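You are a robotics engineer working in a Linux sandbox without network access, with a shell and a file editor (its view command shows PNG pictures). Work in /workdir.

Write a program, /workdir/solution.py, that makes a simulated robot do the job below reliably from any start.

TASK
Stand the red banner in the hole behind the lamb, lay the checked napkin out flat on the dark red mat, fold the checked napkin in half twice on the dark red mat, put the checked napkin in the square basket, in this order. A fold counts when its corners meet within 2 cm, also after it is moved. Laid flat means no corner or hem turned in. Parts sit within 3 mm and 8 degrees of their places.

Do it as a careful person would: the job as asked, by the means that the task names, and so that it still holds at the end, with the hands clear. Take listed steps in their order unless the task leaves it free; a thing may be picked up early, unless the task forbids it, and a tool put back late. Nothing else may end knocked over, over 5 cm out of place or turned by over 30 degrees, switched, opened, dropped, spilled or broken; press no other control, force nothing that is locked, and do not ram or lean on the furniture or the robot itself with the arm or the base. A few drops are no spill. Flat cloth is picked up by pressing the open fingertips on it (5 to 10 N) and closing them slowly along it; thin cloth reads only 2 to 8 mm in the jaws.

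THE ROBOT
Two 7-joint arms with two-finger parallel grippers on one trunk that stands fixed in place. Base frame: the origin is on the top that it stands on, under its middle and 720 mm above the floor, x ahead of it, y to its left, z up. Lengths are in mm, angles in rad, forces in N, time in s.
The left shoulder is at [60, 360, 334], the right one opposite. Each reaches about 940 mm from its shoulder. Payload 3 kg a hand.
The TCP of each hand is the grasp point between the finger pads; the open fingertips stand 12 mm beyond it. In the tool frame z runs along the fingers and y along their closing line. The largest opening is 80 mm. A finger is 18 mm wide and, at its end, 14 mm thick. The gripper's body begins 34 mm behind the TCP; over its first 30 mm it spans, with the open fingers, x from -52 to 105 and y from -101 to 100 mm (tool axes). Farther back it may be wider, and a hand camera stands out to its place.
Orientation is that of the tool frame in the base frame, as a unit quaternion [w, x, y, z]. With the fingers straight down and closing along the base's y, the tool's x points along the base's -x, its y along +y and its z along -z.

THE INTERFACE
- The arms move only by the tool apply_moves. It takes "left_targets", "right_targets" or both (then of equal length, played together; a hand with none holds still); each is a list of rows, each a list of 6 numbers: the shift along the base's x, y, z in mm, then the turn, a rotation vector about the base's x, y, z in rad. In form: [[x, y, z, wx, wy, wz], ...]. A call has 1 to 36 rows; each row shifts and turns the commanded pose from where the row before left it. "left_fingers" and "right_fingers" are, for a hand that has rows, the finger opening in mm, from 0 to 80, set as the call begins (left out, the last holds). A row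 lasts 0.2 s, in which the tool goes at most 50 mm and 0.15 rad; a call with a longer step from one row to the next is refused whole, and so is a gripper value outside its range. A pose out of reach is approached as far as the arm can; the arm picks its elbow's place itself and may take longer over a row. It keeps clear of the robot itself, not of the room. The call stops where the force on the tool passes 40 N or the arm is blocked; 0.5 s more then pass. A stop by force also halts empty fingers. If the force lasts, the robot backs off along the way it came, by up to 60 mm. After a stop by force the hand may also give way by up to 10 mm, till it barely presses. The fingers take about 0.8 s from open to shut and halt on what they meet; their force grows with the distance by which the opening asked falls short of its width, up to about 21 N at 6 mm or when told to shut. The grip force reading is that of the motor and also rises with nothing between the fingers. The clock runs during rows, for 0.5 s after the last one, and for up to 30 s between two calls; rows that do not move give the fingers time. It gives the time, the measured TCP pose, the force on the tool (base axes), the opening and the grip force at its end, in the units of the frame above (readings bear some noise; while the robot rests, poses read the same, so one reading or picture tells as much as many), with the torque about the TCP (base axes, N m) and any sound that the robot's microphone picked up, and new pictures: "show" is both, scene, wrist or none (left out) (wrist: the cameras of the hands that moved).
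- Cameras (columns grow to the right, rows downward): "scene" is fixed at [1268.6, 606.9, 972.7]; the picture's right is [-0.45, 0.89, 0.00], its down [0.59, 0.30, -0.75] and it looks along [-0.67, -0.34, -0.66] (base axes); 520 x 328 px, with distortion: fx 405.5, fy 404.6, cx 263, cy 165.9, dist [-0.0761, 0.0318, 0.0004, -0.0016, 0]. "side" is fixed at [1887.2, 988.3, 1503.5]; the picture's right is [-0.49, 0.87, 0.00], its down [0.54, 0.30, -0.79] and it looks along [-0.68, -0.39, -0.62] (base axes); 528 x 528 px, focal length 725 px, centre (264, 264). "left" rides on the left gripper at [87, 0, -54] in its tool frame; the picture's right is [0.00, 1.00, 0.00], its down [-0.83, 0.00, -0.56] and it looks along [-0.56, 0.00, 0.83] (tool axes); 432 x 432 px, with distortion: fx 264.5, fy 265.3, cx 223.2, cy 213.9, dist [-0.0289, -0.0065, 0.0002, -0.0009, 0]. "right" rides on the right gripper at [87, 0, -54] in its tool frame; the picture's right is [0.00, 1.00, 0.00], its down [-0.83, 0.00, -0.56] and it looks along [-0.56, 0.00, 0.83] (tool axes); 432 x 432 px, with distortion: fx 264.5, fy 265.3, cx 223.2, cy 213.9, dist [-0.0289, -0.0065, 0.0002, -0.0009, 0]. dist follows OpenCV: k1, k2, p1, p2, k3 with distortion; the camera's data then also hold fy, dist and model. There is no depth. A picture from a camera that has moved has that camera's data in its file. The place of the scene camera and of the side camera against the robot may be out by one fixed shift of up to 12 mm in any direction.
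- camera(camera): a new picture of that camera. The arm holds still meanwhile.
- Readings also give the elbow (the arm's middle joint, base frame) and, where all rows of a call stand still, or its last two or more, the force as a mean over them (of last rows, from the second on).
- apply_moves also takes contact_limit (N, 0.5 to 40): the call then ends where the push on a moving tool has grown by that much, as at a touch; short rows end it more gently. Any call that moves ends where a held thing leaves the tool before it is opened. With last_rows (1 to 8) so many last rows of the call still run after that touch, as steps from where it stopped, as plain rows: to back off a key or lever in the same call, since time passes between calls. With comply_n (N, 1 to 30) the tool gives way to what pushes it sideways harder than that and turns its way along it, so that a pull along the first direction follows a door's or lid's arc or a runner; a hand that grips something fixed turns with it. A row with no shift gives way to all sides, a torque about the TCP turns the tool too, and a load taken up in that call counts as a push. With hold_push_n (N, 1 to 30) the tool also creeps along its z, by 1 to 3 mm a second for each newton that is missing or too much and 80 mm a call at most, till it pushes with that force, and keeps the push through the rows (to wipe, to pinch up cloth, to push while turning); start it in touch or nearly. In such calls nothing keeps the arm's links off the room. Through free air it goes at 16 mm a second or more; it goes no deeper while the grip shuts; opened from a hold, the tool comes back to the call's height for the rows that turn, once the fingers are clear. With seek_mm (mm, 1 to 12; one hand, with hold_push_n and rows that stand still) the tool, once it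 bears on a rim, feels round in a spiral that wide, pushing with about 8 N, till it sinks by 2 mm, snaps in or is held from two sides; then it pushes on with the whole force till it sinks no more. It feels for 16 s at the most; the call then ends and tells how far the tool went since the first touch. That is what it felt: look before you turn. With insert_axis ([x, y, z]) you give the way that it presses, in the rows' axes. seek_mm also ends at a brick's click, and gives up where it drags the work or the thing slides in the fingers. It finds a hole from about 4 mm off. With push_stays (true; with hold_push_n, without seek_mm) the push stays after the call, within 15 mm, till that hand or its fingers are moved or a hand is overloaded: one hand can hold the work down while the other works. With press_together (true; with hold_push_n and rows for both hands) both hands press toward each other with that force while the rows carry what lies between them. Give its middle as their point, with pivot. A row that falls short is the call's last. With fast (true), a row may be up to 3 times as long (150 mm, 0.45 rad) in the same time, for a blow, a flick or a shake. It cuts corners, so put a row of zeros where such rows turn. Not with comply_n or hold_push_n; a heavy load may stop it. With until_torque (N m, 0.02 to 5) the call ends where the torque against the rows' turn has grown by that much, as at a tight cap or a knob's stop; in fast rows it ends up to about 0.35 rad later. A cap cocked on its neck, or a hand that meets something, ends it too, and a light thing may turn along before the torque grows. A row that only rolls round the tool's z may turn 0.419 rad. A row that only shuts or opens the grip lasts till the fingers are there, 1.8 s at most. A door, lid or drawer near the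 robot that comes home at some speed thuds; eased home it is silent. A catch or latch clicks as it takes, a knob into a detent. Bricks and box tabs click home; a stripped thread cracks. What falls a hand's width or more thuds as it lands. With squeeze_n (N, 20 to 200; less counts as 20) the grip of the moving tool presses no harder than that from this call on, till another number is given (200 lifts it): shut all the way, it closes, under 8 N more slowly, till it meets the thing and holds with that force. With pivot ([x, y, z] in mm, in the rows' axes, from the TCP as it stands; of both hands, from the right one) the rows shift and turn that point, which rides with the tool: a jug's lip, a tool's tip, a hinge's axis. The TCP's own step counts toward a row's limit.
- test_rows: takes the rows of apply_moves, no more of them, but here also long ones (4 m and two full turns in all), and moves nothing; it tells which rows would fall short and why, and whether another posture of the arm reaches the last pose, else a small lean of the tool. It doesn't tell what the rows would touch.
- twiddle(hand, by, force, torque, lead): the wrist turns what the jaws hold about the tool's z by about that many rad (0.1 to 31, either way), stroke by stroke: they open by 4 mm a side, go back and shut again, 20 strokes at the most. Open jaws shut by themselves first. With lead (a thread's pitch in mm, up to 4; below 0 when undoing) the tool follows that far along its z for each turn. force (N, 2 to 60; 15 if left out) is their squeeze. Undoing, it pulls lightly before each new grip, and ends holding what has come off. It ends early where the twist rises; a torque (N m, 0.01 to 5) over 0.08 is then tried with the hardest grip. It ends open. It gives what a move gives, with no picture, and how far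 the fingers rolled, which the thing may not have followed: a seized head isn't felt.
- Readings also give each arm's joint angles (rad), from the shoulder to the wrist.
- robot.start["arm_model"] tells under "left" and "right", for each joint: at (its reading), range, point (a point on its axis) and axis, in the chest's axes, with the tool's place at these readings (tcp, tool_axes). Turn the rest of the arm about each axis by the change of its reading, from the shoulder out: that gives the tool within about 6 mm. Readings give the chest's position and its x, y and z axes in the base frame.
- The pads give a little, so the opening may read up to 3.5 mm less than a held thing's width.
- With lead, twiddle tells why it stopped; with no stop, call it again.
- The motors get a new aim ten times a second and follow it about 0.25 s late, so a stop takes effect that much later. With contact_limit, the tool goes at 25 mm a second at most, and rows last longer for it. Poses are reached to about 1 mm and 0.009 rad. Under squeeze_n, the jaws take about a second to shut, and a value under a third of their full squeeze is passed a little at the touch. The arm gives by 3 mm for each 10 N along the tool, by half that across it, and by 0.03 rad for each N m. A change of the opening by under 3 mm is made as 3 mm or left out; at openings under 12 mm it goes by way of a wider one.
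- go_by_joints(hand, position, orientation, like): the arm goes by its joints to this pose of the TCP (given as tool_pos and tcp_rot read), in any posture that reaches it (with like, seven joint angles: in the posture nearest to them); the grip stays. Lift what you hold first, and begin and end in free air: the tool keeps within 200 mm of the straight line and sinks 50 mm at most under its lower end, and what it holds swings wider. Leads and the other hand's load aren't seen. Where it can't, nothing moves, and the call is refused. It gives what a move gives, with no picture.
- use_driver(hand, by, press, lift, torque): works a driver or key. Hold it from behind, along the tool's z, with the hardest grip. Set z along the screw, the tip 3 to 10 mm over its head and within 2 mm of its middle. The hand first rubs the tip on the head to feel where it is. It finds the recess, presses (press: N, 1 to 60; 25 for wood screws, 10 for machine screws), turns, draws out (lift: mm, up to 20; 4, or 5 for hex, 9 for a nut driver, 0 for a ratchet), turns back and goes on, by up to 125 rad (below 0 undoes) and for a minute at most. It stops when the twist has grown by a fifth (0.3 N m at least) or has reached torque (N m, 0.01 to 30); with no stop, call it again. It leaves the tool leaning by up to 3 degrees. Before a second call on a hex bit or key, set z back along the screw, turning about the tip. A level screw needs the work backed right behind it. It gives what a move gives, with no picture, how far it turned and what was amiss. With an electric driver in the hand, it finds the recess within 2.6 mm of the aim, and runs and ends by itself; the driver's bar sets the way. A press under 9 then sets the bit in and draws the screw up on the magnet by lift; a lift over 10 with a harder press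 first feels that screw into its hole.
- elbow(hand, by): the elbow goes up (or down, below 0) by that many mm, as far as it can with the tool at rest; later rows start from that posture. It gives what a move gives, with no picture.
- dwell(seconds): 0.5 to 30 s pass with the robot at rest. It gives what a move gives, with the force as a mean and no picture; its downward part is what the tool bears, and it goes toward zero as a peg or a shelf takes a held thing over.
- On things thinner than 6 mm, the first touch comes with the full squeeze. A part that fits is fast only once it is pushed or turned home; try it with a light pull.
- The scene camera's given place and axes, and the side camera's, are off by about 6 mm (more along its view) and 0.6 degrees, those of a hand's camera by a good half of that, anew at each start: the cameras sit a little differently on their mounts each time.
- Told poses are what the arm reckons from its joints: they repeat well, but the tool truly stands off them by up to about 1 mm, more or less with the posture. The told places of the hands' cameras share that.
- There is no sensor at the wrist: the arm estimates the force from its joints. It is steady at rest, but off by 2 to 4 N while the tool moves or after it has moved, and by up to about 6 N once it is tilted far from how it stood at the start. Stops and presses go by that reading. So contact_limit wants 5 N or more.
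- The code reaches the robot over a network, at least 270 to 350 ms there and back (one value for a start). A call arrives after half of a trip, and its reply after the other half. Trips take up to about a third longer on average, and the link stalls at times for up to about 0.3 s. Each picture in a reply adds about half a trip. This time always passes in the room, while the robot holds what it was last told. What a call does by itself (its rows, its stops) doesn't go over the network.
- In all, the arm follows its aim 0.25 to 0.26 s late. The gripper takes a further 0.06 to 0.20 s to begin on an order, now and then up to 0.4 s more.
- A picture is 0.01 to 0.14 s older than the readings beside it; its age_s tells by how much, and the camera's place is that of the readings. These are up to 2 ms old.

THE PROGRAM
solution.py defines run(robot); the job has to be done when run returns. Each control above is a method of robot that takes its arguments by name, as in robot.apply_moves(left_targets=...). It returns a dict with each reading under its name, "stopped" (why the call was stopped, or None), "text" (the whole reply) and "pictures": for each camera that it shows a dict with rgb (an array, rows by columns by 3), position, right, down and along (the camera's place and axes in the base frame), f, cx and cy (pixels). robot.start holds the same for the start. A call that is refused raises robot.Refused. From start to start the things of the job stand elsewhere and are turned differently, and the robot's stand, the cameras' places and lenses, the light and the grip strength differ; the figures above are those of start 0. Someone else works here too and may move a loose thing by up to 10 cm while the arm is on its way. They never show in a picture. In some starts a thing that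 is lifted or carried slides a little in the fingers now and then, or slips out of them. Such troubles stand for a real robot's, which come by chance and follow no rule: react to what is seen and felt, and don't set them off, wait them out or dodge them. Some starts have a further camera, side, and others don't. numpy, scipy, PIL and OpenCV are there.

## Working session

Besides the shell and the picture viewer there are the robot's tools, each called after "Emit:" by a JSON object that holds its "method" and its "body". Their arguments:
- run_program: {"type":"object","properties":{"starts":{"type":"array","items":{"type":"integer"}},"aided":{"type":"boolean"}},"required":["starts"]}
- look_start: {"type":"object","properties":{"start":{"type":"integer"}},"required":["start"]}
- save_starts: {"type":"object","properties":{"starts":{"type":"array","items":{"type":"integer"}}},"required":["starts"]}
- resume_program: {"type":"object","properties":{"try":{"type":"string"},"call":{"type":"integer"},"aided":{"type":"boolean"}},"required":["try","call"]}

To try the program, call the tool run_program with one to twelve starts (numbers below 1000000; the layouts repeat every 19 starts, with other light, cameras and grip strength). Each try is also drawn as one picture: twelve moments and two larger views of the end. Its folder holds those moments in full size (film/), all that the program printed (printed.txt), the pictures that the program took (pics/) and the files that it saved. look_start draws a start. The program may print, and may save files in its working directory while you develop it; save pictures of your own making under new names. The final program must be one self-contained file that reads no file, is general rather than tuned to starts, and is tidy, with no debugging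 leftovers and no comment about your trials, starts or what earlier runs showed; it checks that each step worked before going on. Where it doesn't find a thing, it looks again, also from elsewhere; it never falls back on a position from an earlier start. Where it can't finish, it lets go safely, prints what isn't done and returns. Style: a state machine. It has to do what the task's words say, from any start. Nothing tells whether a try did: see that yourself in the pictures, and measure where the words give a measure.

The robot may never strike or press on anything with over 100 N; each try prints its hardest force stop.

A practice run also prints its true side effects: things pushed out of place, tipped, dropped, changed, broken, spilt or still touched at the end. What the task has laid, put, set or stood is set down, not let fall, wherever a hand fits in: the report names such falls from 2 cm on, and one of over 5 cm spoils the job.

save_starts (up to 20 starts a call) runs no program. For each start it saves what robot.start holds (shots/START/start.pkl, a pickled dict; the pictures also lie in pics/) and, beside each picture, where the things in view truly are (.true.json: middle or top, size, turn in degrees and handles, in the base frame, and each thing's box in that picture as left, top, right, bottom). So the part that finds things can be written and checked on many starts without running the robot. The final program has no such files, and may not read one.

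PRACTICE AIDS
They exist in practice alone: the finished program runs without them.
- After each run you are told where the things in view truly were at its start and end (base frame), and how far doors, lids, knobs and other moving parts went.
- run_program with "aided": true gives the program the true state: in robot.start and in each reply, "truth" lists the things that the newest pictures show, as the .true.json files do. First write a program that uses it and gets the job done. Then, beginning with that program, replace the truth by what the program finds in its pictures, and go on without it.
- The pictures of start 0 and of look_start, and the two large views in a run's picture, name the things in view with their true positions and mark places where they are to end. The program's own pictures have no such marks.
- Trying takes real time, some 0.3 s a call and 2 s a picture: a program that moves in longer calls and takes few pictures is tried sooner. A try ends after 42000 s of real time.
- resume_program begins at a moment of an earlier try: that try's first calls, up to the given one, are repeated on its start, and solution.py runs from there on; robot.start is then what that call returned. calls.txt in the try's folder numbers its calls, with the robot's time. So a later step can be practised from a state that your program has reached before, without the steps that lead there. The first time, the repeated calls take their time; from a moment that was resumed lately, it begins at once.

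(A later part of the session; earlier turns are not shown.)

```bash
cd /workdir && ls && ls src tmp | head -80 && cat mk.sh && diff tmp/src_208/d_job.py src/d_job.py; diff tmp/src_208/d_job.py tmp/src_218/d_job.py
```

```text
__pycache__
dev
mk.sh
pics
runs
shots
solution.py
src
start0
tmp
src:
a_core.py
b_vision.py
c_cloth.py
d_job.py

tmp:
a.png
b.png
c.py
final.py
final_180.py
j.py
m.png
m1.png
m2.png
m_96.png
m_97.png
m_98.png
r010_start2.png
r011_start2.png
r012_start2.png
r013_start2.png
r014_start2.png
r015_start2.png
r016_start2.png
r017_start2.png
r021_start2.png
r022_start2.png
res_.py
src_070
src_087
src_095
src_106
src_114
src_130
src_136
src_148
src_161
src_167
src_170
src_174
src_179
src_180
src_181_tow
src_208
src_218
#!/bin/sh
# mk.sh 'DEV dict' [extra files]
cd /workdir; D="$1"; shift; { cat src/[a-z]_*.py; for f in "$@"; do cat $f; done; echo; echo "DEV = $D"; cat dev/log.py; } > solution.py; python3 -m py_compile solution.py
358c358
<         """Draw the napkin over the mat by one corner, which opens the hems that trail."""
---
>         """Draw the napkin onto the mat by one corner, low and straight at first, which opens the hems that trail."""
367c367
<         arms.follow({LEFT: [((670, y + 260, 100), None), ((520, y + 20, 75), tool(-30)),
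---
>         arms.follow({LEFT: [((680, y + 260, 70), None), ((660, y + 60, 60), tool(-10)), ((520, y - 50, 60), tool(-30)),
370c370
<         self.napkin, self.trailing = (np.array([480, y + 50]), 450), 0
---
>         self.napkin, self.trailing = (np.array([490, y + 15]), 450), 0
424,425c424,426
<         descent = (-170, 270), (-125, 225), (45, 75), (108, 36), (98, 25), (100, 20), (100, 16), (112, 16)
<         ridge.lead(place, facing, descent, step=[20, 20, 20, 20, 4, 2, 0.8, 4])
---
>         descent = (-170, 274), (-135, 263), (-100, 243), (-65, 210), (45, 80), (108, 36)
>         landing = (98, 25), (100, 20), (100, 16), (112, 16)
>         ridge.lead(place, facing, descent + landing, step=[20] * len(descent) + [4, 2, 0.8, 4])
417c417,420
<         """Hang the napkin from the two corners of one hem and draw it out over the mat."""
---
>         """Hang the napkin from the two corners of one hem and draw it out over the mat.
> 
>         The lower hem lands tucked under and then rolls out, which bends its corners down rather than up.
>         """
422c425
<         ridge.lead(place, facing, [(-30, 200), (-170, 310), (-170, 310)], step=25)
---
>         ridge.lead(place, facing, [(-30, 200), (-160, 310), (-160, 310)], step=25)
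424,425c427,428
<         descent = (-170, 270), (-125, 225), (45, 75), (108, 36), (98, 25), (100, 20), (100, 16), (112, 16)
<         ridge.lead(place, facing, descent, step=[20, 20, 20, 20, 4, 2, 0.8, 4])
---
>         descent = (-160, 275), (-172, 250), (-125, 220), (45, 75), (108, 36), (98, 25), (100, 20), (100, 16), (112, 16)
>         ridge.lead(place, facing, descent, step=[20] * 5 + [4, 2, 0.8, 4])
```

```bash
cd /workdir && wc -l src/* && cat src/d_job.py
```

```text
  270 src/a_core.py
  352 src/b_vision.py
  175 src/c_cloth.py
  645 src/d_job.py
 1442 total


# ---------------------------------------------------------------- the job

class Job:
    """The state machine. Each state is a method that returns the next state, or None at the end."""

    STEPS = ('stand the banner in the hole behind the lamb', 'lay the napkin out flat on the mat',
             'fold the napkin in half', 'fold the napkin in half again', 'put the napkin in the basket')
    CHECKPOINTS = ('survey', 'seek_hole', 'check_banner', 'inspect_napkin', 'check_corners', 'check_basket')
    VISITS = {'survey': 3, 'inspect_napkin': 16, 'check_corners': 16, 'nip_corners': 8, 'inspect_basket': 12,
              'check_basket': 10}

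    def __init__(self, robot):
        self.arms = Arms(robot)
        self.white = np.ones(3)               # the table's colour in this light
        self.mount_error = np.zeros((2, 3))   # the camera's shift and tilt on the hand
        self.mat = self.basket = self.home = self.napkin = None
        self.hole = self.block = self.ball = self.flag = self.over_block = None
        self.trailing = 0.0                   # the bearing of the napkin's side that was last dragged open
        self.gap = 0.0                        # between the folded napkin's corners
        self.steps_done = 0
        self.given_up = False
        self.history = ['start']

    def run(self):
        self.given_up = not self.work_from(self.survey)
        if self.given_up and self.home:
            self.history.clear()
            self.work_from(self.check_basket)
        with suppress(Setback):
            self.arms.travel(LEFT, REST[LEFT], tool())
        undone = list(self.STEPS[self.steps_done:])
        undone += ["make the napkin's corners meet"] * (self.gap > CORNERS_MEET)
        undone += ['put the basket back in its place'] * self.basket_is_away()
        print('\n'.join(f'Not done: {step}.' for step in undone) or 'The job is done.')

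    def work_from(self, state):
        """Run the states to their end, or return False. After a setback, go back to the latest checkpoint."""
        checkpoint, setbacks = state, 0
        while state:
            name = state.__name__
            self.history.append(name)
            if self.history.count(name) > self.VISITS.get(name, 6) or setbacks > 3:
                print(f'Giving up: {name} does not succeed.')
                self.let_go()
                return False
            if name in self.CHECKPOINTS:
                checkpoint = state
            try:
                state, setbacks = state(), 0
            except Setback as setback:
                print(f'{name}: {setback}')
                self.let_go()
                state, setbacks = checkpoint, setbacks + 1
        return True

    def let_go(self):
        """Set down what the hands hold, the banner in its block, and take them clear."""
        arms = self.arms
        holding = list(filter(arms.holds, BOTH))
        if holding and self.over_block:
            with suppress(Setback):
                arms.travel(LEFT, *self.over_block)
        height = min((arms.position(hand)[2] for hand in holding), default=0)
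        if height > 30:
            arms.lower_until_touch(holding, height - 24)
        for opening, height in ((30, 90), (80, TRAVEL_Z)):
            with suppress(Setback):
                arms.set_fingers(BOTH, opening)
            with suppress(Setback):
                arms.rise(BOTH, height)
        for hand in BOTH:
            arms.untwist(hand)

    # ---- looking

    def view(self):
        return View(self.arms.reply, self.white, self.mount_error)

    def look_from(self, camera, yaw, pitch):
        rotation, fingers = tool(yaw, pitch), None if self.arms.holds(LEFT) else 80
        self.arms.travel(LEFT, camera - rotation @ CAMERA_IN_TOOL, rotation, fingers=fingers, picture=True)
        return self.view()

    def look_down(self, place, height, yaw=0.0, pitch=CAMERA_TILT):
        return self.look_from(at(place, height), yaw, pitch)

    def search(self, what, find, first=None):
        """Look over the table from one place after another until find succeeds."""
        middle = -150.0 if self.mat is None else self.mat.centre[1]
        places = [(x, middle + y) for x, y in ((440, 480), (540, 380), (420, 250), (420, 60), (400, 600))]
        for place in ([] if first is None else [within_reach(LEFT, first, 0, 520)]) + places:
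            found = find(self.look_down(place, 520))
            if found is not None:
                return found
        raise Setback(f'{what} is not to be seen')

    def rest_right_arm(self):
        if norm(self.arms.aim[RIGHT][0] - REST[RIGHT]) > 20:
            self.arms.travel(RIGHT, REST[RIGHT], tool())
        for hand in BOTH:
            self.arms.untwist(hand)

    def survey(self):
        """Learn the light, the mat's place and how the camera sits on the hand."""
        self.rest_right_arm()
        self.white = np.ones(3)
        self.white = self.search('the table', table_colour)
        mat = find_mat(self.view()) or self.search('the mat', find_mat)
        place = np.array([mat.centre[0], mat.corners()[:, 1].max() - MAT_SIZE[1] / 2])
        for aside in (80, 20, -40):
            error = find_mount_error(self.look_down(place + (-20, aside), 220))
            if error is not None:
                self.mount_error[0] += error
                break
        else:
            raise Setback('the finger pads do not show against the mat')
        for height in (520, 570):
            self.mat = find_mat(self.look_down(place + (0, 40), height))
            if self.mat and np.abs(self.mat.size - MAT_SIZE).max() < 40:
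                return self.seek_hole
            place = self.mat.centre if self.mat else place
        raise Setback('the mat does not show whole')

    # ---- the banner

    def outward(self, place):
        return bearing(place[:2] - SHOULDER[LEFT])

    def locate_upright_banner(self, place):
        """The ball and the flag's bearing of a banner that stands at about this place, or None."""
        views = []
        for turn in (20, -50, -90, 55):
            yaw = self.outward(place) + turn + 8 * self.history[:-1].count(self.history[-1])
            views.append(self.look_from(at(place[:2] - 90 * heading(yaw), CROSS_HEIGHT + 180), yaw, 15))
            ball = find_ball(views, place)
            flag = None if ball is None else find_flag(views, ball)
            if flag is not None:
                return ball, flag
        return None

    def notice_block(self):
        block = find_block(self.view())
        if block is not None:
            self.block = block

    def seek_hole(self):
        """Find the lamb from above, then the hole behind it from nearer by."""
        lamb = self.search('the lamb', find_lamb)
        self.notice_block()
        yaw = self.outward(lamb)
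        for turn, out in ((0, 50), (-40, 90), (30, 20)):
            self.hole = find_hole(self.look_down(lamb + out * heading(yaw), 295, yaw + turn))
            if self.hole is not None:
                return self.plant_banner if self.arms.holds(LEFT) else self.seek_banner
        raise Setback('the hole behind the lamb is not to be seen')

    def seek_banner(self):
        """Find the banner in its block, and which way its flag points."""
        if self.block is None:
            self.block = self.search("the banner's block", find_block)
        found = self.locate_upright_banner(self.block)
        if found is None:
            raise Setback('the banner does not stand in its block')
        self.ball, self.flag = found
        return self.take_banner

    def take_banner(self):
        """Grip the pole just under its ball, the flag between the fingers, and draw it out."""
        arms = self.arms
        yaw = nearest_turn(self.flag, self.outward(self.ball) - 45, 180)
        axis = unit(at(np.tan(np.radians(BLOCK_LEAN)) * heading(self.flag), 1))
        rotation = turn_onto(UP, axis) @ tool(yaw, POLE_PITCH)
        arms.travel(LEFT, self.ball + 40 * axis, rotation, fingers=44, picture=True)
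        view = self.view()
        spots = yellow_spots(view, self.ball, self.ball[2], 6)
        if not spots:
            raise Setback('the banner is no longer where it was')
        ball = view.on_level(spots[0], self.ball[2])
        arms.follow({LEFT: [(ball - GRIP_BELOW_BALL * axis, None), (None, None)]}, step=15, picture=True)
        view = self.view()
        seen = find_held_ball(view)
        if seen is None or norm(seen - view.pixel(ball)) > 25:
            raise Setback('the banner is not between the fingers')
        arms.set_fingers([LEFT], 0)
        if not 5 < arms.opening(LEFT) < 12:
            raise Setback('the fingers did not close on the pole')
        self.over_block = arms.aim[LEFT][0] + 60 * UP, rotation
        arms.shift({LEFT: 60 * axis}, step=10)
        return self.plant_banner

    def plant_banner(self):
        """Bring the pole's foot over the hole by sight and lower it until it bears."""
        arms = self.arms
        rotation = tool(self.outward(self.hole) - 8 * self.history[:-1].count('plant_banner'), POLE_PITCH)
        hover = at(self.hole, HOLE_TOP + POLE_LENGTH - GRIP_BELOW_BALL + 42)
        arms.follow({LEFT: [(hover + 6 * UP, rotation), (hover, None), (None, None)]}, step=30, picture=True)
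        for _ in range(6):
            view = self.view()
            pole, hole = find_held_pole(view), find_hole(view)
            if pole is None or hole is None:
                return self.seek_hole
            self.hole = hole
            foot, axis = pole
            if angle_between(axis, UP) > 3 or norm((hole - foot)[:2]) > 8:
                turn = turn_onto(axis, UP)
                arms.follow({LEFT: [(hole + 42 * UP + turn @ (view.tool_position - foot), turn @ view.tool_rotation),
                                    (None, None)]}, step=15, picture=True)
                continue
            arms.shift({LEFT: hole + 5 * UP - foot}, step=10)
            sunk = arms.lower_until_touch([LEFT], HOLE_DEPTH + 9) - 5
            if sunk > HOLE_DEPTH - 6:
                arms.shift({LEFT: 2 * UP})
                arms.set_fingers([LEFT], 44)
                self.over_block = None
                arms.shift({LEFT: 60 * UP}, step=15)
                return self.check_banner
            arms.follow({LEFT: [(view.tool_position, None), (None, None)]}, step=10, picture=True)
        raise Setback('the pole does not go into the hole')

    def check_banner(self):
        """See that the banner's ball stands straight over the hole."""
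        found = self.locate_upright_banner(self.hole)
        if found is None or angle_between(found[0] - self.hole + HOLE_DEPTH * UP, UP) > 8:
            raise Setback('the banner does not stand in the hole')
        self.steps_done = 1
        return self.inspect_napkin

    # ---- the napkin

    def locate_napkin(self):
        def from_afar(view):
            return find_napkin(view, [self.mat], MAT_TOP, 440, 2)

        napkin = self.napkin
        for attempt in range(4):
            if napkin is None:
                napkin = self.search('the napkin', from_afar)
            place, size = (napkin.box.centre, norm(napkin.box.size)) if isinstance(napkin, Napkin) else napkin
            height = np.clip(0.9 * size + 60 * attempt, 290, 480)
            view = self.look_down(within_reach(LEFT, place - (25 * attempt, 0), 0, 660), height, 0, 18)
            napkin = find_napkin(view, [self.mat, self.basket], MAT_TOP + CLOTH)
            if napkin and napkin.whole and norm(napkin.box.centre - place) < 90:
                self.napkin = napkin
                return napkin
        raise Setback('the napkin does not show whole')

    def level_camera(self):
        """Look at the napkin again with the hand turned half round; it truly lies midway between the two sights."""
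        first = self.napkin
        second = find_napkin(self.look_from(first.view.origin, -180, 18), [self.mat], MAT_TOP + CLOTH)
        if second and second.whole and norm(second.box.centre - first.box.centre) < 20:
            seen, reverse = (at(centroid(napkin.outline), MAT_TOP) for napkin in (first, second))
            self.mount_error[1] = find_mount_tilt(first.view, seen, (seen + reverse) / 2)

    def work_place(self):
        """Where on the mat both arms reach well."""
        x, y = self.mat.centre
        return np.array([np.clip(465, x - 62, x + 62), np.clip(-30, y - 110, y + 110)])

    def inspect_napkin(self):
        """Tell from the napkin's outline what it needs next."""
        self.rest_right_arm()
        napkin = self.locate_napkin()
        if self.mat.holds(napkin.outline) and not self.mount_error[1].any():
            self.level_camera()
            napkin = self.locate_napkin()
        self.steps_done, reached = 1, self.steps_done
        if not self.mat.holds(napkin.outline, 60):
            fetch = self.history.count('fetch_napkin') < 2 and not self.basket
            return self.fetch_napkin if fetch else self.shake_out_napkin
        last, hem = self.history[-2], napkin.side(self.trailing + 180)
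        if last in ('spread_napkin', 'smooth_napkin') and napkin.share > 0.78:
            loose = hem.bend > 13 or max(napkin.slack(hem.facing)) > 12
            if last == 'spread_napkin' and loose and hem.in_reach():
                return self.smooth_napkin
            if napkin.share > 0.92 and 7 < napkin.bluntest_corner().blunt < 28:
                return self.stroke_corner
        if self.mat.holds(napkin.outline):
            if napkin.is_flat():
                self.steps_done = 2
                return self.fold_once
            if reached >= 2 and napkin.is_folded(1):
                self.steps_done = 3
                return self.fold_again
            if reached >= 3 and napkin.is_folded(2):
                self.steps_done = 4
                return self.nip_corners
        if napkin.best_hem(self.trailing) and self.history[-6:].count('spread_napkin') < 3:
            return self.spread_napkin
        if napkin.diagonal() and self.history[-2:].count('open_napkin') == 0:
            return self.open_napkin
        return self.shake_out_napkin

    def press(self, poses, opening, level=MAT_TOP + CLOTH, depth=2.0):
        """Set the open fingertips on cloth whose top lies at that level; the arm gives by depth."""
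        arms, paths, touch = self.arms, {}, {}
        for hand, (place, rotation) in poses.items():
            if norm(arms.aim[hand][0] - at(place, 50)) > 120:
                arms.travel(hand, at(place, TRAVEL_Z), rotation, fingers=opening)
        hover = {hand: [(at(place, level + 45), rotation)] * 3 for hand, (place, rotation) in poses.items()}
        arms.follow(hover, fingers=opening)
        arms.forget_aims(poses)
        for hand, (place, rotation) in poses.items():
            lowest = min(rotation[2] @ (side * FINGER_WIDTH / 2, 0, FINGERTIP) for side in (-1, 1))
            z = touch[hand] = level + 0.3 - lowest
< truncated lines 313-372 >
...y - 50, 60), tool(-30)),
                            ((370, y - 90, 45), tool(-50)), ((380, y - 83, 22), None)]}, step=25)
        arms.set_fingers([LEFT], 30)
        self.napkin, self.trailing = (np.array([490, y + 15]), 450), 0
        return self.inspect_napkin

    def fingers_fit(self, corner):
        """Whether the open left hand can stand over a corner, clear of the basket's rim and the banner."""
        place = corner.point + 30 * corner.inward
        tips = [place + a * corner.inward + b * left_of(corner.inward) for a in (-12, 12) for b in (-54, 0, 54)]
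        on_rim = self.basket and any(self.basket.holds(t, 6) for t in tips) and not self.basket.holds(tips, -10)
        return not on_rim and MIN_REACH + 20 < reach(LEFT, place) < MAX_REACH and norm(place - self.hole[:2]) > 150

    def shake_out_napkin(self):
        """Let the napkin hang from one corner and lay it out lengthwise, which shows the opposite corner."""
        arms, napkin = self.arms, self.napkin
        corners = list(filter(self.fingers_fit, napkin.corners()))
        corners = corners or list(filter(self.fingers_fit, map(napkin.corner_toward, heading(np.arange(8) * 45).T)))
        if not corners:
            raise Setback('no corner of the napkin can be reached')
        corner = min(corners, key=lambda c: c.inward @ heading(self.trailing) - 2 * can_press(LEFT, c.point))
        self.trailing += 100
        place = corner.point + 34 * corner.inward
        yaw = nearest_turn(bearing(corner.inward), easy_yaw(LEFT, place), 180)
        if can_press(LEFT, place):
            self.pinch({LEFT: (place, tool(yaw))}, 40, self.ground(place) + CLOTH)
        else:
            self.gather(LEFT, corner.point + 26 * corner.inward, yaw, 0, 80)
        arms.rise([LEFT], 50, step=10)
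        self.check_holding([LEFT])
        y = max(-230, self.mat.centre[1] - 170)
        arms.follow({LEFT: [(at(place, 430), None), ((620, max(place[1], y + 280), 430), tool(-60)),
                            ((660, y + 580, 430), None), (None, None)]}, step=25)
        self.check_holding([LEFT])
        path = (660, 540, 380), (620, 300, 110), (570, 150, 45), (520, 0, 45), (523, 8, 24)
        arms.follow({LEFT: [((x, y + ahead, z), None) for x, ahead, z in path]}, step=25)
        arms.set_fingers([LEFT], 50)
        self.napkin, self.trailing = (np.array([560, y + 170]), 450), 80
        return self.inspect_napkin

    def open_napkin(self):
        """Hang the napkin from two opposite corners and lay it down as a triangle, which shows two hems."""
        ridge = self.pinch_ridge(self.napkin.diagonal(), 44)
        place = self.work_place()
        ridge.turn = -90
        self.lay_doubled(ridge, place - (70, 20), 0, 212)
        self.napkin, self.trailing = (place + (50, -20), 470), 180
        return self.inspect_napkin

    def spread_napkin(self):
        """Hang the napkin from the two corners of one hem and draw it out over the mat."""
        arms, hem = self.arms, self.napkin.best_hem(self.trailing)
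        ridge = self.pinch_ridge(hem.corner_grips(), 47)
        ridge.turn, facing = (-90, 0) if nearest_turn(hem.facing - ridge.turn, 0) > 0 else (0, -90)
        place = self.work_place()
        ridge.lead(place, facing, [(-30, 200), (-170, 310), (-170, 310)], step=25)
        self.check_holding(BOTH)
        descent = (-170, 274), (-135, 263), (-100, 243), (-65, 210), (45, 80), (108, 36)
        landing = (98, 25), (100, 20), (100, 16), (112, 16)
        ridge.lead(place, facing, descent + landing, step=[20] * len(descent) + [4, 2, 0.8, 4])
        arms.move_jaws({h: at(38 * heading(facing), 0) for h in BOTH}, 66)
        arms.rise(BOTH, TRAVEL_Z, step=25)
        self.napkin, self.trailing = (place, 425), facing + 180
        return self.inspect_napkin

    def smooth_napkin(self):
        """Set a fingertip on each corner of the hem that was laid last, and draw the cloth taut."""
        facing = self.trailing + 180
        hem, slack = self.napkin.side(facing), self.napkin.slack(facing)
        outward = heading(self.napkin.box.facing(facing))
        strokes = [self.mat.nearest(corner.point + (length + 10) * outward + apart * hem.along, -10) - corner.point
                   for corner, length, apart in zip((hem.first, hem.second), slack, (-6, 6))]
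        grips = deal([(*grip, stroke) for grip, stroke in zip(hem.corner_grips(-12), strokes)])
        across = bearing(grips[RIGHT][0] - grips[LEFT][0])
        self.press({hand: (grips[hand][0], tool(across + turn)) for hand, turn in zip(BOTH, (0, 180))}, 30)
        self.arms.shift({hand: at(grips[hand][2], 0) for hand in BOTH}, step=2)
        self.arms.rise(BOTH, TRAVEL_Z, step=25)
        return self.inspect_napkin

    def stroke_corner(self):
        """Brush a corner that stands up or is turned in outward with the shut fingers."""
        corner = self.napkin.bluntest_corner()
        path = (60, 50), (60, 26), (55, 20), (12, 20), (12, 18.5), (12, 18.5), (12, 60)
        stroke = [at(corner.ideal + inset * corner.inward, z) for inset, z in path]
        hand = LEFT if reach(LEFT, corner.ideal) < MAX_REACH - 30 else RIGHT
        if hand == RIGHT:
            self.arms.travel(LEFT, REST[LEFT], tool())
        self.arms.travel(hand, stroke[0], tool(easy_yaw(hand, corner.ideal)), fingers=0)
        self.arms.follow({hand: [(point, None) for point in stroke]}, step=4)
        return self.inspect_napkin

    def lay_doubled(self, ridge, start, facing, drop=150.0):
        """Lift a ridge till both halves hang free, and lay them down together from start on."""
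        self.arms.rise(BOTH, drop + 20, step=18)
        ridge.swing(start, drop + 20, nearest_turn(facing + 90, -45, 180), step=20)
        self.check_holding(BOTH)
        descent = drop * np.array([(0.07, 1.03), (0.47, 0.88), (0.8, 0.67), (1.1, 0.39)])
        ridge.lead(start, facing, [*descent, (drop + 45, 30), (drop + 65, 24), (drop + 75, 22)], step=[14] * 6 + [4])
        self.arms.move_jaws({h: at(10 * heading(facing), 0) for h in BOTH}, 28)
        self.arms.rise(BOTH, TRAVEL_Z, step=25)

    def fold_once(self):
        """Lift the napkin by the middles of two opposite hems and lay it down doubled."""
        ridge = self.pinch_ridge(self.napkin.halving_grips(), 44)
        place = self.work_place()
        self.lay_doubled(ridge, place + (0, 145), -90)
        self.napkin, self.trailing = (place, 410), 90
        return self.inspect_napkin

    def fold_again(self):
        """Lift the strip by the middles of its long sides and lay it down doubled."""
        hems = self.napkin.side(90)
        grip, _ = hems.middle_grip(4, 1)
        opposite = grip + 124 * left_of(hems.along) + 3 * hems.along
        ridge = self.pinch_ridge([(grip, hems.along), (opposite, hems.along)], 46)
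        start = self.mat.nearest(RUNWAY_START, -45)
        self.lay_doubled(ridge, start, RUNWAY)
        self.napkin, self.trailing = (start + 160 * heading(RUNWAY), 220), RUNWAY + 135
        return self.inspect_napkin

    def look_at_corners(self):
        """The outline of the four stacked corners from close by, and the bearing along which they point."""
        course = self.napkin.box.facing(RUNWAY) + 135
        place = self.napkin.corner_toward(heading(course)).point
        view = self.look_from(at(place, 150), course + 180, 20)
        close = find_napkin(view, [self.mat, self.basket], self.ground(place) + 2 * CLOTH, 120, 0.5)
        if close is None or norm(close.nose(course, 10)[0] - place) > 35:
            raise Setback("the napkin's corners are not where they were")
        return close, course

    def gather_corners(self, inset):
        """Shut the left hand on the four corners, that far in from their tips, and lift them just off the ground."""
        close, course = self.look_at_corners()
        middle, width = close.nose(course, inset + FINGER_WIDTH / 2)
        half = np.clip(width + 12, 30 + 2 * inset, 78) / 2
        pads = [middle + FINGER_WIDTH / 2 * heading(course) + half * heading(course + turn) for turn in (90, -90)]
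        if self.basket and self.basket.holds(middle):
            pads = [self.basket.nearest(pad, -26) for pad in pads]
        place, across = np.mean(pads, 0), pads[0] - pads[1]
        self.gather(LEFT, place, bearing(across) + 90, 5, norm(across))
        self.arms.shift({LEFT: 4 * UP}, step=2)
        return place

    def release_corners(self):
        self.arms.set_fingers([LEFT], 44)
        self.arms.rise([LEFT], 70, step=15)

    def nip_corners(self):
        """Push the four corners onto one another; once that has been done, only their very tips."""
        self.gather_corners(5 if self.history[-2] == 'check_corners' else 9)
        self.release_corners()
        return self.check_corners

    def check_corners(self):
        """See whether the four corners meet, on the mat or in the basket."""
        self.rest_right_arm()
        if self.locate_napkin().is_packet():
            close, course = self.look_at_corners()
            self.gap = float(close.corner_gap(course))
            if self.gap > 0.65 * CORNERS_MEET and self.history[-4:].count('nip_corners') < 2:
                return self.nip_corners
        return self.inspect_basket

    # ---- the basket

    def locate_basket(self):
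        self.rest_right_arm()
        self.basket = self.search('the basket', find_basket, self.basket and self.basket.centre - (40, 0))
        self.home = self.home or self.basket
        self.notice_block()
        return self.basket

    def basket_is_away(self):
        return self.home is not None and norm(self.basket.centre - self.home.centre) > 25

    def berth(self):
        """The place for the basket just beyond the napkin's crease, and the bearing that leads into it."""
        facing = self.napkin.box.facing(RUNWAY)
        return self.napkin.box.centre + (NAPKIN_SIDE / 4 + 32 + BASKET_SIDE / 2) * heading(facing), facing

    def inspect_basket(self):
        """See how the basket stands to the folded napkin."""
        basket, napkin = self.locate_basket(), self.locate_napkin()
        if basket.holds(napkin.outline) or not napkin.is_packet():
            return self.check_basket
        goal, facing = self.berth()
        ready = norm(basket.centre - goal) < 25 and abs(basket.facing(facing) - facing) < 12
        return self.lay_in_basket if ready or basket.holds(napkin.box.centre, 70) else self.bring_basket

    def carry_basket(self, goal, facing):
        """Carry the basket by its far wall, just over the table and round the banner's block; facing is that wall's."""
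        arms, start, home = self.arms, self.basket.centre, self.home

        def pose(centre, facing, level):
            grip = centre + (BASKET_SIDE - BASKET_WALL) / 2 * heading(facing)
            return at(grip, level + BASKET_RIM - 9), tool(facing - 90)

        stages = [(start, self.basket.facing(-22))]
        lane = max(self.block[0] + 170, 600)
        ends = np.clip([start[1], goal[1]], self.block[1] - 120, self.block[1] + 160)
        if np.ptp(ends) > 30:
            stages += [(np.array([lane, y]), home.yaw) for y in ends]
        stages += [(goal + 20 * (goal[1] < ends[1] < ends[0] - 30), facing), (goal, facing)]
        levels = [MAT_TOP * self.mat.holds(centre, 20) for centre in (start, goal)]
        arms.travel(LEFT, *pose(*stages[0], levels[0] + 45), fingers=24)
        arms.go(LEFT, *pose(*stages[0], levels[0]), step=6)
        arms.set_fingers([LEFT], 0)
        if not 3 < arms.opening(LEFT) < 12:
            raise Setback("the fingers did not close on the basket's wall")
        try:
            arms.follow({LEFT: [pose(*stage, 36) for stage in stages]}, step=[4] + [18] * (len(stages) - 1))
            arms.lower_until_touch([LEFT], 35.5 - levels[1], force=14)
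        finally:
            facing = bearing(arms.rotation(LEFT)[:, 1])
            centre = arms.position(LEFT)[:2] - BASKET_SIDE / 2 * heading(facing)
            self.basket = Box(centre + BASKET_SIDE / np.sqrt(2) * heading(facing + np.arange(45, 360, 90)).T)
        arms.set_fingers([LEFT], 20)
        arms.rise([LEFT], 80, step=15)

    def bring_basket(self):
        """Both hands cannot reach the basket where it stands, so bring it to the napkin."""
        goal, facing = self.berth()
        self.carry_basket(goal, facing - 90)
        return self.inspect_basket

    def take_open_edge(self):
        """Gather both ends of the edge opposite the crease and lift the napkin by it."""
        arms, facing = self.arms, self.napkin.box.facing(RUNWAY)
        right = self.napkin.corner_toward(heading(facing - 135)).point + 14 * heading(facing + 45)
        left = self.gather_corners(9.5)
        arms.go(LEFT, at(left, self.ground(left) + 20), tool(facing - 75, -23))
        self.check_holding([LEFT])
        arms.travel(RIGHT, at(right + 40 * heading(facing - 90), 90), tool(facing + 45, -12))
        self.gather(RIGHT, right, facing + 45, -12, 56)
        arms.shift({RIGHT: 4 * UP})
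        ridge = Ridge(arms, norm(right - left) - 5, bearing(right - left), -20, splay=25)
        ridge.lead((left + right) / 2, facing, [(0, 26), (0, 34)], step=5)
        self.check_holding(BOTH)
        ridge.lead((left + right) / 2, facing, [(20, 90), (80, 160), (140, 205)], step=12)
        self.check_holding(BOTH)
        return ridge

    def lay_in_basket(self):
        """Hanging from its open edge the napkin keeps its corners together; lay it in that way, crease first."""
        arms, basket = self.arms, self.basket
        ridge = self.take_open_edge()
        facing = basket.facing(ridge.turn + 90)
        ridge.turn, ridge.length = facing - 90, ridge.length + 5
        floor = self.ground(basket.centre)
        descent = (75, 205), (80, 175), (80, 175), (70, 155), (20, 125), (-32, 85), (-57, 45), (-62, floor + 18)
        ridge.lead(basket.centre, facing, descent, step=[12, 12, 12, 8, 8, 8, 8, 3])
        arms.set_fingers([RIGHT], 24)
        arms.rise([RIGHT], 100)
        arms.shift({RIGHT: at(80 * heading(ridge.turn), 50)})
        arms.go(LEFT, at(arms.aim[LEFT][0], floor + 17), tool(facing - 45, 25))
        self.release_corners()
        self.napkin = (basket.centre, BASKET_SIDE)
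        return self.check_corners

    def return_basket(self):
        """Put the basket back where it stood."""
        self.carry_basket(self.home.centre, self.home.yaw)
        return self.check_basket

    def check_basket(self):
        """See that the basket is back in its place with the folded napkin in it."""
        basket = self.locate_basket()
        if self.basket_is_away():
            return self.return_basket
        self.napkin = (basket.centre, BASKET_SIDE)
        napkin = self.locate_napkin()
        if napkin.is_packet() and basket.holds(napkin.outline, 10):
            self.steps_done = 5
            return None
        return None if self.given_up else self.inspect_napkin


def run(robot):
    Job(robot).run()
```

```bash
cd /workdir && cp -r src tmp/src_222 && cat tmp/src_208/[a-z]_*.py > tmp/final_208.py && cp tmp/final_208.py solution.py && python3 -m py_compile solution.py && sed -n 305,375p src/d_job.py && cat dev/log.py && cat dev/ed.py && cat dev/st.py && cat dev/cu.py
```

```text
        for hand, (place, rotation) in poses.items():
            lowest = min(rotation[2] @ (side * FINGER_WIDTH / 2, 0, FINGERTIP) for side in (-1, 1))
            z = touch[hand] = level + 0.3 - lowest
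            paths[hand] = [(at(place, z + above), rotation) for above in (8, 3, -depth, -depth)]
        try:
            arms.follow(paths, step=[16, 2.5, 0.8, 1])
        except Setback:
            if any(norm(arms.position(h) - at(poses[h][0], touch[h])) > 3 for h in poses):
                raise

    def pinch(self, poses, opening, level=MAT_TOP + CLOTH, depth=2.0):
        """Press the open fingertips on the cloth and shut them along it."""
        arms = self.arms
        self.press(poses, opening, level, depth)
        tremor = [[0.02 * (-1) ** i, 0, 0, 0, 0, 0] for i in range(6)]
        try:
            arms.send({h: tremor for h in poses}, 0)
        except Setback:
            arms.set_fingers(poses, 0)

    def check_holding(self, hands):
        for hand in hands:
            if not self.arms.holds(hand):
                raise Setback(f'the {hand} hand holds no cloth')

    def pinch_ridge(self, grips, opening):
        """Pinch up a ridge between two grips and lift it a little; over a short ridge the wrists lean apart."""
        grips = deal(grips)
        across = grips[RIGHT][0] - grips[LEFT][0]
        pitch = np.interp(norm(across), (120, 215, 280), (-23, -16, 0))
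        self.pinch({hand: (place, tool(nearest_turn(bearing(closing) + 90, bearing(across) + turn, 180), pitch))
                    for turn, (hand, (place, closing)) in zip((0, 180), grips.items())}, opening)
        self.arms.rise(BOTH, 34, step=8)
        self.check_holding(BOTH)
        return Ridge(self.arms, norm(across), bearing(across), pitch)

    def ground(self, place):
        """The height of what the napkin lies on at a place."""
        if self.basket and self.basket.holds(place):
            return BASKET_FLOOR + MAT_TOP * self.mat.holds(self.basket.centre)
        return MAT_TOP * self.mat.holds(place, 20)

    def gather(self, hand, place, inward, pitch, opening):
        """Shut the fingers on a corner from both sides, just clear of the ground, which takes all its layers."""
        level = self.ground(place)
        clearance = 0.8 if level > MAT_TOP else 0.3 if can_press(hand, place) else 0.5
        for attempt in range(3):
            pose = place + 5 * attempt * heading(inward), tool(inward, pitch)
            self.pinch({hand: pose}, min(opening + 8 * attempt, 80), level, 0.4 * attempt - clearance)
            if self.arms.opening(hand) > 1.45:
                break

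    def fetch_napkin(self):
        """Draw the napkin onto the mat by one corner, low and straight at first, which opens the hems that trail."""
        arms, napkin = self.arms, self.napkin
        corner = napkin.corner_toward(heading(-45))
        place = corner.point + 38 * corner.ahead + 20 * corner.behind
        level = self.ground(place) + CLOTH
        self.pinch({LEFT: (place, tool(nearest_turn(bearing(corner.ahead) - 90, -30, 180)))}, 50, level)
        arms.rise([LEFT], 50, step=10)
        self.check_holding([LEFT])
        y = self.mat.centre[1]
        arms.follow({LEFT: [((680, y + 260, 70), None), ((660, y + 60, 60), tool(-10)), ((520, y - 50, 60), tool(-30)),
                            ((370, y - 90, 45), tool(-50)), ((380, y - 83, 22), None)]}, step=25)
        arms.set_fingers([LEFT], 30)
        self.napkin, self.trailing = (np.array([490, y + 15]), 450), 0
        return self.inspect_napkin

    def fingers_fit(self, corner):
        """Whether the open left hand can stand over a corner, clear of the basket's rim and the banner."""
        place = corner.point + 30 * corner.inward


# ======== development only
import pickle, traceback, time
_F = open('log.txt', 'w')
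def LOG(*a): print(*a, file=_F, flush=True)
TR = {}; KEEP = []; STATE = ['']; NCALL = [0]
def width(points): return max(norm(a - b) for a in points for b in points)
def _rel(C):
    a = 45 if C[0, 1] < 250 else 90; M = np.array([at(heading(a), 0), at(heading(a + 90), 0), UP])
    return ''.join('(%d,%d,%d)' % tuple(np.round(M @ (C[i] - C[0]))) for i in (3, 2, 1))
def _nap():
    t = TR.get('checked napkin')
    if not t: return ''
    C = np.array(t['own_corners']); d = lambda i, j: norm(C[i] - C[j])
    if max(d(*k) for k in combinations(range(4),2))<90: return 'nap Q%d c1=%s top%d rel3,2,1 %s' % (max(d(*k) for k in combinations(range(4),2)), '%d,%d,%d' % tuple(C[1]), t['top_z'], _rel(C))
    if max(d(0,3),d(1,2))<90: return 'nap H c0=%s c1=%s top%d 3-0 %s 2-1 %s' % ('%d,%d,%d' % tuple(C[0]), '%d,%d,%d' % tuple(C[1]), t['top_z'], '(%d,%d,%d)' % tuple(C[3]-C[0]), '(%d,%d,%d)' % tuple(C[2]-C[1]))
    return 'nap %s top%d open%.2f d01,23,03,12,02,13=%s' % (' '.join('%d,%d,%d' % tuple(p) for p in C), t['top_z'], t['lies_open'], [round(d(*k)) for k in ((0,1),(2,3),(0,3),(1,2),(0,2),(1,3))])
def _short():
    t = TR.get('checked napkin')
    if not t: return ''
    C = np.array(t['own_corners']); D = sorted(round(norm(C[i] - C[j])) for i, j in combinations(range(4), 2))
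    return '%.2f%s' % (t['lies_open'], '/%d' % D[-1] if D[-1] < 80 else '/%d,%d' % (D[0], D[1]) if D[1] < 60 else '')
_send = Arms.send
def send(self, rows, fingers=None, **o):
    if DEV.get('pics') and STATE[0] in DEV['pics']: o['show'] = 'both'
    before = self.reply
    try: _send(self, rows, fingers, **o)
    finally:
        Q = self.reply; NCALL[0] += 1
        LOG('  #%d t%.0f' % (NCALL[0], Q['t']), ' | '.join('%s %s F%s w%.1f j%.1f' % (h[0], Q[h + '_tool_pos'], [round(f) for f in Q[h + '_wrist_force']], Q[h + '_gripper_width'], Q[h + '_joint angles'][2]) for h in rows), Q['stopped'] or '', *[l for l in Q['text'].split('\n') if 'sound' in l or 'short' in l])
        if Q is not before and Q.get('pictures'):
            for t in Q.get('truth') or []:
                if 'centre' in t and t['name'] in ('checked napkin', 'easter banner', 'plaster lamb', 'square basket', 'banner block', 'dark red mat'):
                    old = TR.get(t['name']); TR[t['name']] = t
                    if t['name'] == 'checked napkin':
                        if not old or old['own_corners'] != t['own_corners']: LOG('     ', _nap())
                    elif not old or norm(np.subtract(old['centre'], t['centre'])) > 1.5: LOG('     ', t['name'], t['centre'], t['yaw'], t['tilt'], t['foot_top_z'])
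            q = dict(Q); q['pictures'] = {k: v for k, v in Q['pictures'].items() if k == LEFT}; KEEP.append((NCALL[0], STATE[0], q))
Arms.send = send
_untw = Arms.untwist
def untw(self, h):
    b = self.reply[h + '_joint angles']; _untw(self, h)
    if b is not self.reply[h + '_joint angles']: NCALL[0] += 1; LOG('  #%d untwist' % NCALL[0], h, b, self.reply[h + '_joint angles']); TRACE.append('U' + h[0])
Arms.untwist = untw
class Stop(BaseException): pass
TRACE = []
def _wrap(name):
    f = getattr(Job, name)
    def g(self):
        if name in DEV.get('stop', ()) and self.history.count(name) >= DEV['stop'][name]: raise Stop
        STATE[0] = name; LOG('==', name, 'after call', NCALL[0])
        pickle.dump({k: v for k, v in vars(self).items() if k in ('white', 'mount_error', 'hole', 'ball', 'steps_done')} | {'mat': self.mat and self.mat.corners()}, open('state.pkl', 'wb'))
        try: return f(self)
        finally:
            if name in ('inspect_napkin', 'check_corners', 'check_basket') and isinstance(self.napkin, Napkin):
                n = self.napkin; LOG('   seen share %.3f' % n.share, 'box', n.box.size.round(), 'sides', [(round(s.length), round(s.bend), round(s.first.angle)) for s in n.sides()], 'corners', [s.first.point.round().tolist() for s in n.sides()])
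                TRACE.append('[%s]' % (_short() + (_rel(np.array(TR['checked napkin']['own_corners'])) if TR and self.history[-2:][0] in ('fold_again', 'return_basket') else '') + (' g%d' % self.gap if name == 'check_corners' else '')))
            elif name not in ('survey','take_banner','check_banner','seek_banner','inspect_basket','take_open_edge'): TRACE.append(name[:4])
    g.__name__ = name; setattr(Job, name, g)
for _n in [n for n in vars(Job) if n.split('_')[0] in ('survey', 'seek', 'take', 'plant', 'inspect', 'fetch', 'spread', 'fold', 'tow', 'raise', 'shake', 'open', 'smooth', 'tidy', 'stroke', 'nip', 'bring', 'draw', 'return') or n in ('check_banner', 'check_basket', 'check_corners', 'lay_in_basket')]: _wrap(_n)
CYCLE = [0]
def PAR(name, default):
    if '=' in name: LOG('   ', name); TRACE.append(name)
    V = DEV.get('V', [{}]); return V[CYCLE[0] % len(V)].get(name, DEV.get(name, default))
LAY = {0: {'plaster lamb': [226.0, 230.0], 'dark red mat': [447.0, -151.0], 'banner block': [432.0, 241.0]}, 1: {'plaster lamb': [292.0, 217.0], 'dark red mat': [414.0, -150.0], 'banner block': [433.0, 227.0]}, 2: {'plaster lamb': [277.0, 204.0], 'dark red mat': [414.0, -145.0], 'banner block': [406.0, 241.0]}, 3: {'plaster lamb': [225.0, 224.0], 'banner block': [433.0, 244.0], 'dark red mat': [419.0, -157.0]}, 4: {'plaster lamb': [275.0, 246.0], 'dark red mat': [438.0, -153.0], 'banner block': [438.0, 236.0]}, 5: {'plaster lamb': [269.0, 225.0], 'banner block': [438.0, 254.0], 'dark red mat': [398.0, -149.0]}, 6: {'plaster lamb': [268.0, 437.0], 'dark red mat': [394.0, 46.0]}, 7: {'plaster lamb': [273.0, 198.0], 'dark red mat': [402.0, -154.0], 'banner block': [405.0, 243.0]}, 8: {'plaster lamb': [288.0, 199.0], 'dark red mat': [413.0, -155.0], 'banner block': [449.0, 230.0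]}, 9: {'plaster lamb': [278.0, 445.0], 'dark red mat': [394.0, 48.0]}, 10: {'plaster lamb': [241.0, 214.0], 'banner block': [451.0, 239.0], 'dark red mat': [405.0, -152.0]}, 11: {'plaster lamb': [214.0, 226.0], 'dark red mat': [414.0, -150.0], 'banner block': [357.0, 249.0]}, 12: {'plaster lamb': [257.0, 237.0], 'banner block': [457.0, 228.0], 'dark red mat': [417.0, -155.0]}, 13: {'plaster lamb': [285.0, 226.0], 'banner block': [435.0, 232.0], 'dark red mat': [447.0, -157.0]}, 14: {'plaster lamb': [251.0, 217.0], 'banner block': [411.0, 229.0], 'dark red mat': [420.0, -154.0]}, 15: {'plaster lamb': [286.0, 211.0], 'banner block': [467.0, 235.0], 'dark red mat': [432.0, -155.0]}, 16: {'plaster lamb': [229.0, 228.0], 'banner block': [343.0, 251.0], 'dark red mat': [404.0, -149.0]}, 17: {'plaster lamb': [267.0, 217.0], 'dark red mat': [424.0, -152.0], 'banner block': [383.0, 232.0]}, 18: {'plaster lamb': [271.0, 226.0], 'dark red mat': [406.0, -148.0], 'banner block': [404.0, 245.0]}}
def run(robot):
    if 'R' in DEV:
        T = {t['name']: t['centre'][:2] for t in robot.start['truth'] if 'centre' in t}
        lay = min(LAY, key=lambda s: np.mean([norm(np.subtract(T[n], p)) for n, p in LAY[s].items() if n in T]))
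        DEV.update(DEV['R'][(lay - DEV['first']) % 19 % len(DEV['R'])]); TRACE.append(str(DEV['R'][(lay - DEV['first']) % 19 % len(DEV['R'])]).replace("'", '').replace(' ', ''))
        LOG('PARS', TRACE[-1])
    job = Job(robot); t0 = time.time()
    try:
        if 'resume' in DEV: DEV['resume'](job)
        else: job.run()
    except Stop: pass
    except Exception: print(traceback.format_exc()[-900:])
    print(*TRACE, 't=%.0f' % job.arms.reply['t'], 'real %.0f' % (time.time() - t0))
    pickle.dump((job.white, job.mount_error, job.mat and job.mat.corners(), KEEP), open('keep.pkl', 'wb'))
A,B,C,D=('/workdir/src/'+n for n in ('a_core.py','b_vision.py','c_cloth.py','d_job.py'))
def sub(f,a,b):
    s=open(f).read(); assert s.count(a)==1,(f,a,s.count(a)); open(f,'w').write(s.replace(a,b))
def span(f,a,z,b):
    s=open(f).read(); i=s.index(a); j=s.index(z,i+1); open(f,'w').write(s[:i]+b+s[j:])
# st.py FIRST LAST: median corner offsets at each stage
import glob,re,sys,numpy as np,collections
np.set_printoptions(precision=1,suppress=True,linewidth=200)
pat=r'nap Q(\d+) c1=(\S+) top(\d+) rel3,2,1 (\S+)'
G=collections.defaultdict(list)
for d in sorted(glob.glob('/workdir/runs/*_start*')):
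    n=int(d.split('/')[-1][:3])
    if not int(sys.argv[1])<=n<=int(sys.argv[2]) or n in(171,175): continue
    try: L=open(d+'/log.txt').read()
    except: continue
    f=lambda x:np.r_[int(x[0]),np.array(eval(x[3].replace(')(','),('))).ravel()]
    for k,key in (('fold','== fold_again'),('nip','== nip_corners'),('basket','== take_open_edge')):
        i=L.find(key)
        if i<0: continue
        j=L.find('== check_corners' if k!='fold' else '== inspect_napkin',i)
        a=re.findall(pat,L[j:]) if j>0 else []
        if a: G[k].append(f(a[0]))
for k,v in G.items():
    v=np.array(v); print(k,len(v),'Q>20:',(v[:,0]>=20).sum(),'\n med',np.median(v,0),'\n sd ',(np.percentile(v,84,0)-np.percentile(v,16,0))/2)
import glob,re,sys,numpy as np
pat=r'nap Q(\d+) c1=(\S+) top(\d+) rel3,2,1 (\S+)'
rows=[]
for d in sorted(glob.glob('/workdir/runs/*_start*')):
    n=int(d.split('/')[-1][:3])
    if not int(sys.argv[1])<=n<=int(sys.argv[2]) or n in(171,175,181): continue
    try: L=open(d+'/log.txt').read()
    except: continue
    r=[]
    for k,key in (('fold','== fold_again'),('nip','== nip_corners'),('basket','== take_open_edge')):
        i=L.find(key)
        if i<0: continue
        j=L.find('== check_corners' if k!='fold' else '== inspect_napkin',i)
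        a=re.findall(pat,L[j:]) if j>0 else []
        if a: r.append(a[0])
    if len(r)==3: rows.append((int(r[2][0]),eval(r[0][1])[2],d.split('/')[-1].replace('_start',':'),'curl%d'%eval(r[0][1])[2],'mat',r[1][0],r[1][3],'basket',r[2][0],'c1z%d'%eval(r[2][1])[2],'top'+r[2][2],r[2][3]))
for r in sorted(rows):
    if r[0]>=17: print(*r[2:])
print('curl',sorted(r[0] for r in rows if r[1]>=12)); print('flat',sorted(r[0] for r in rows if r[1]<12))
```

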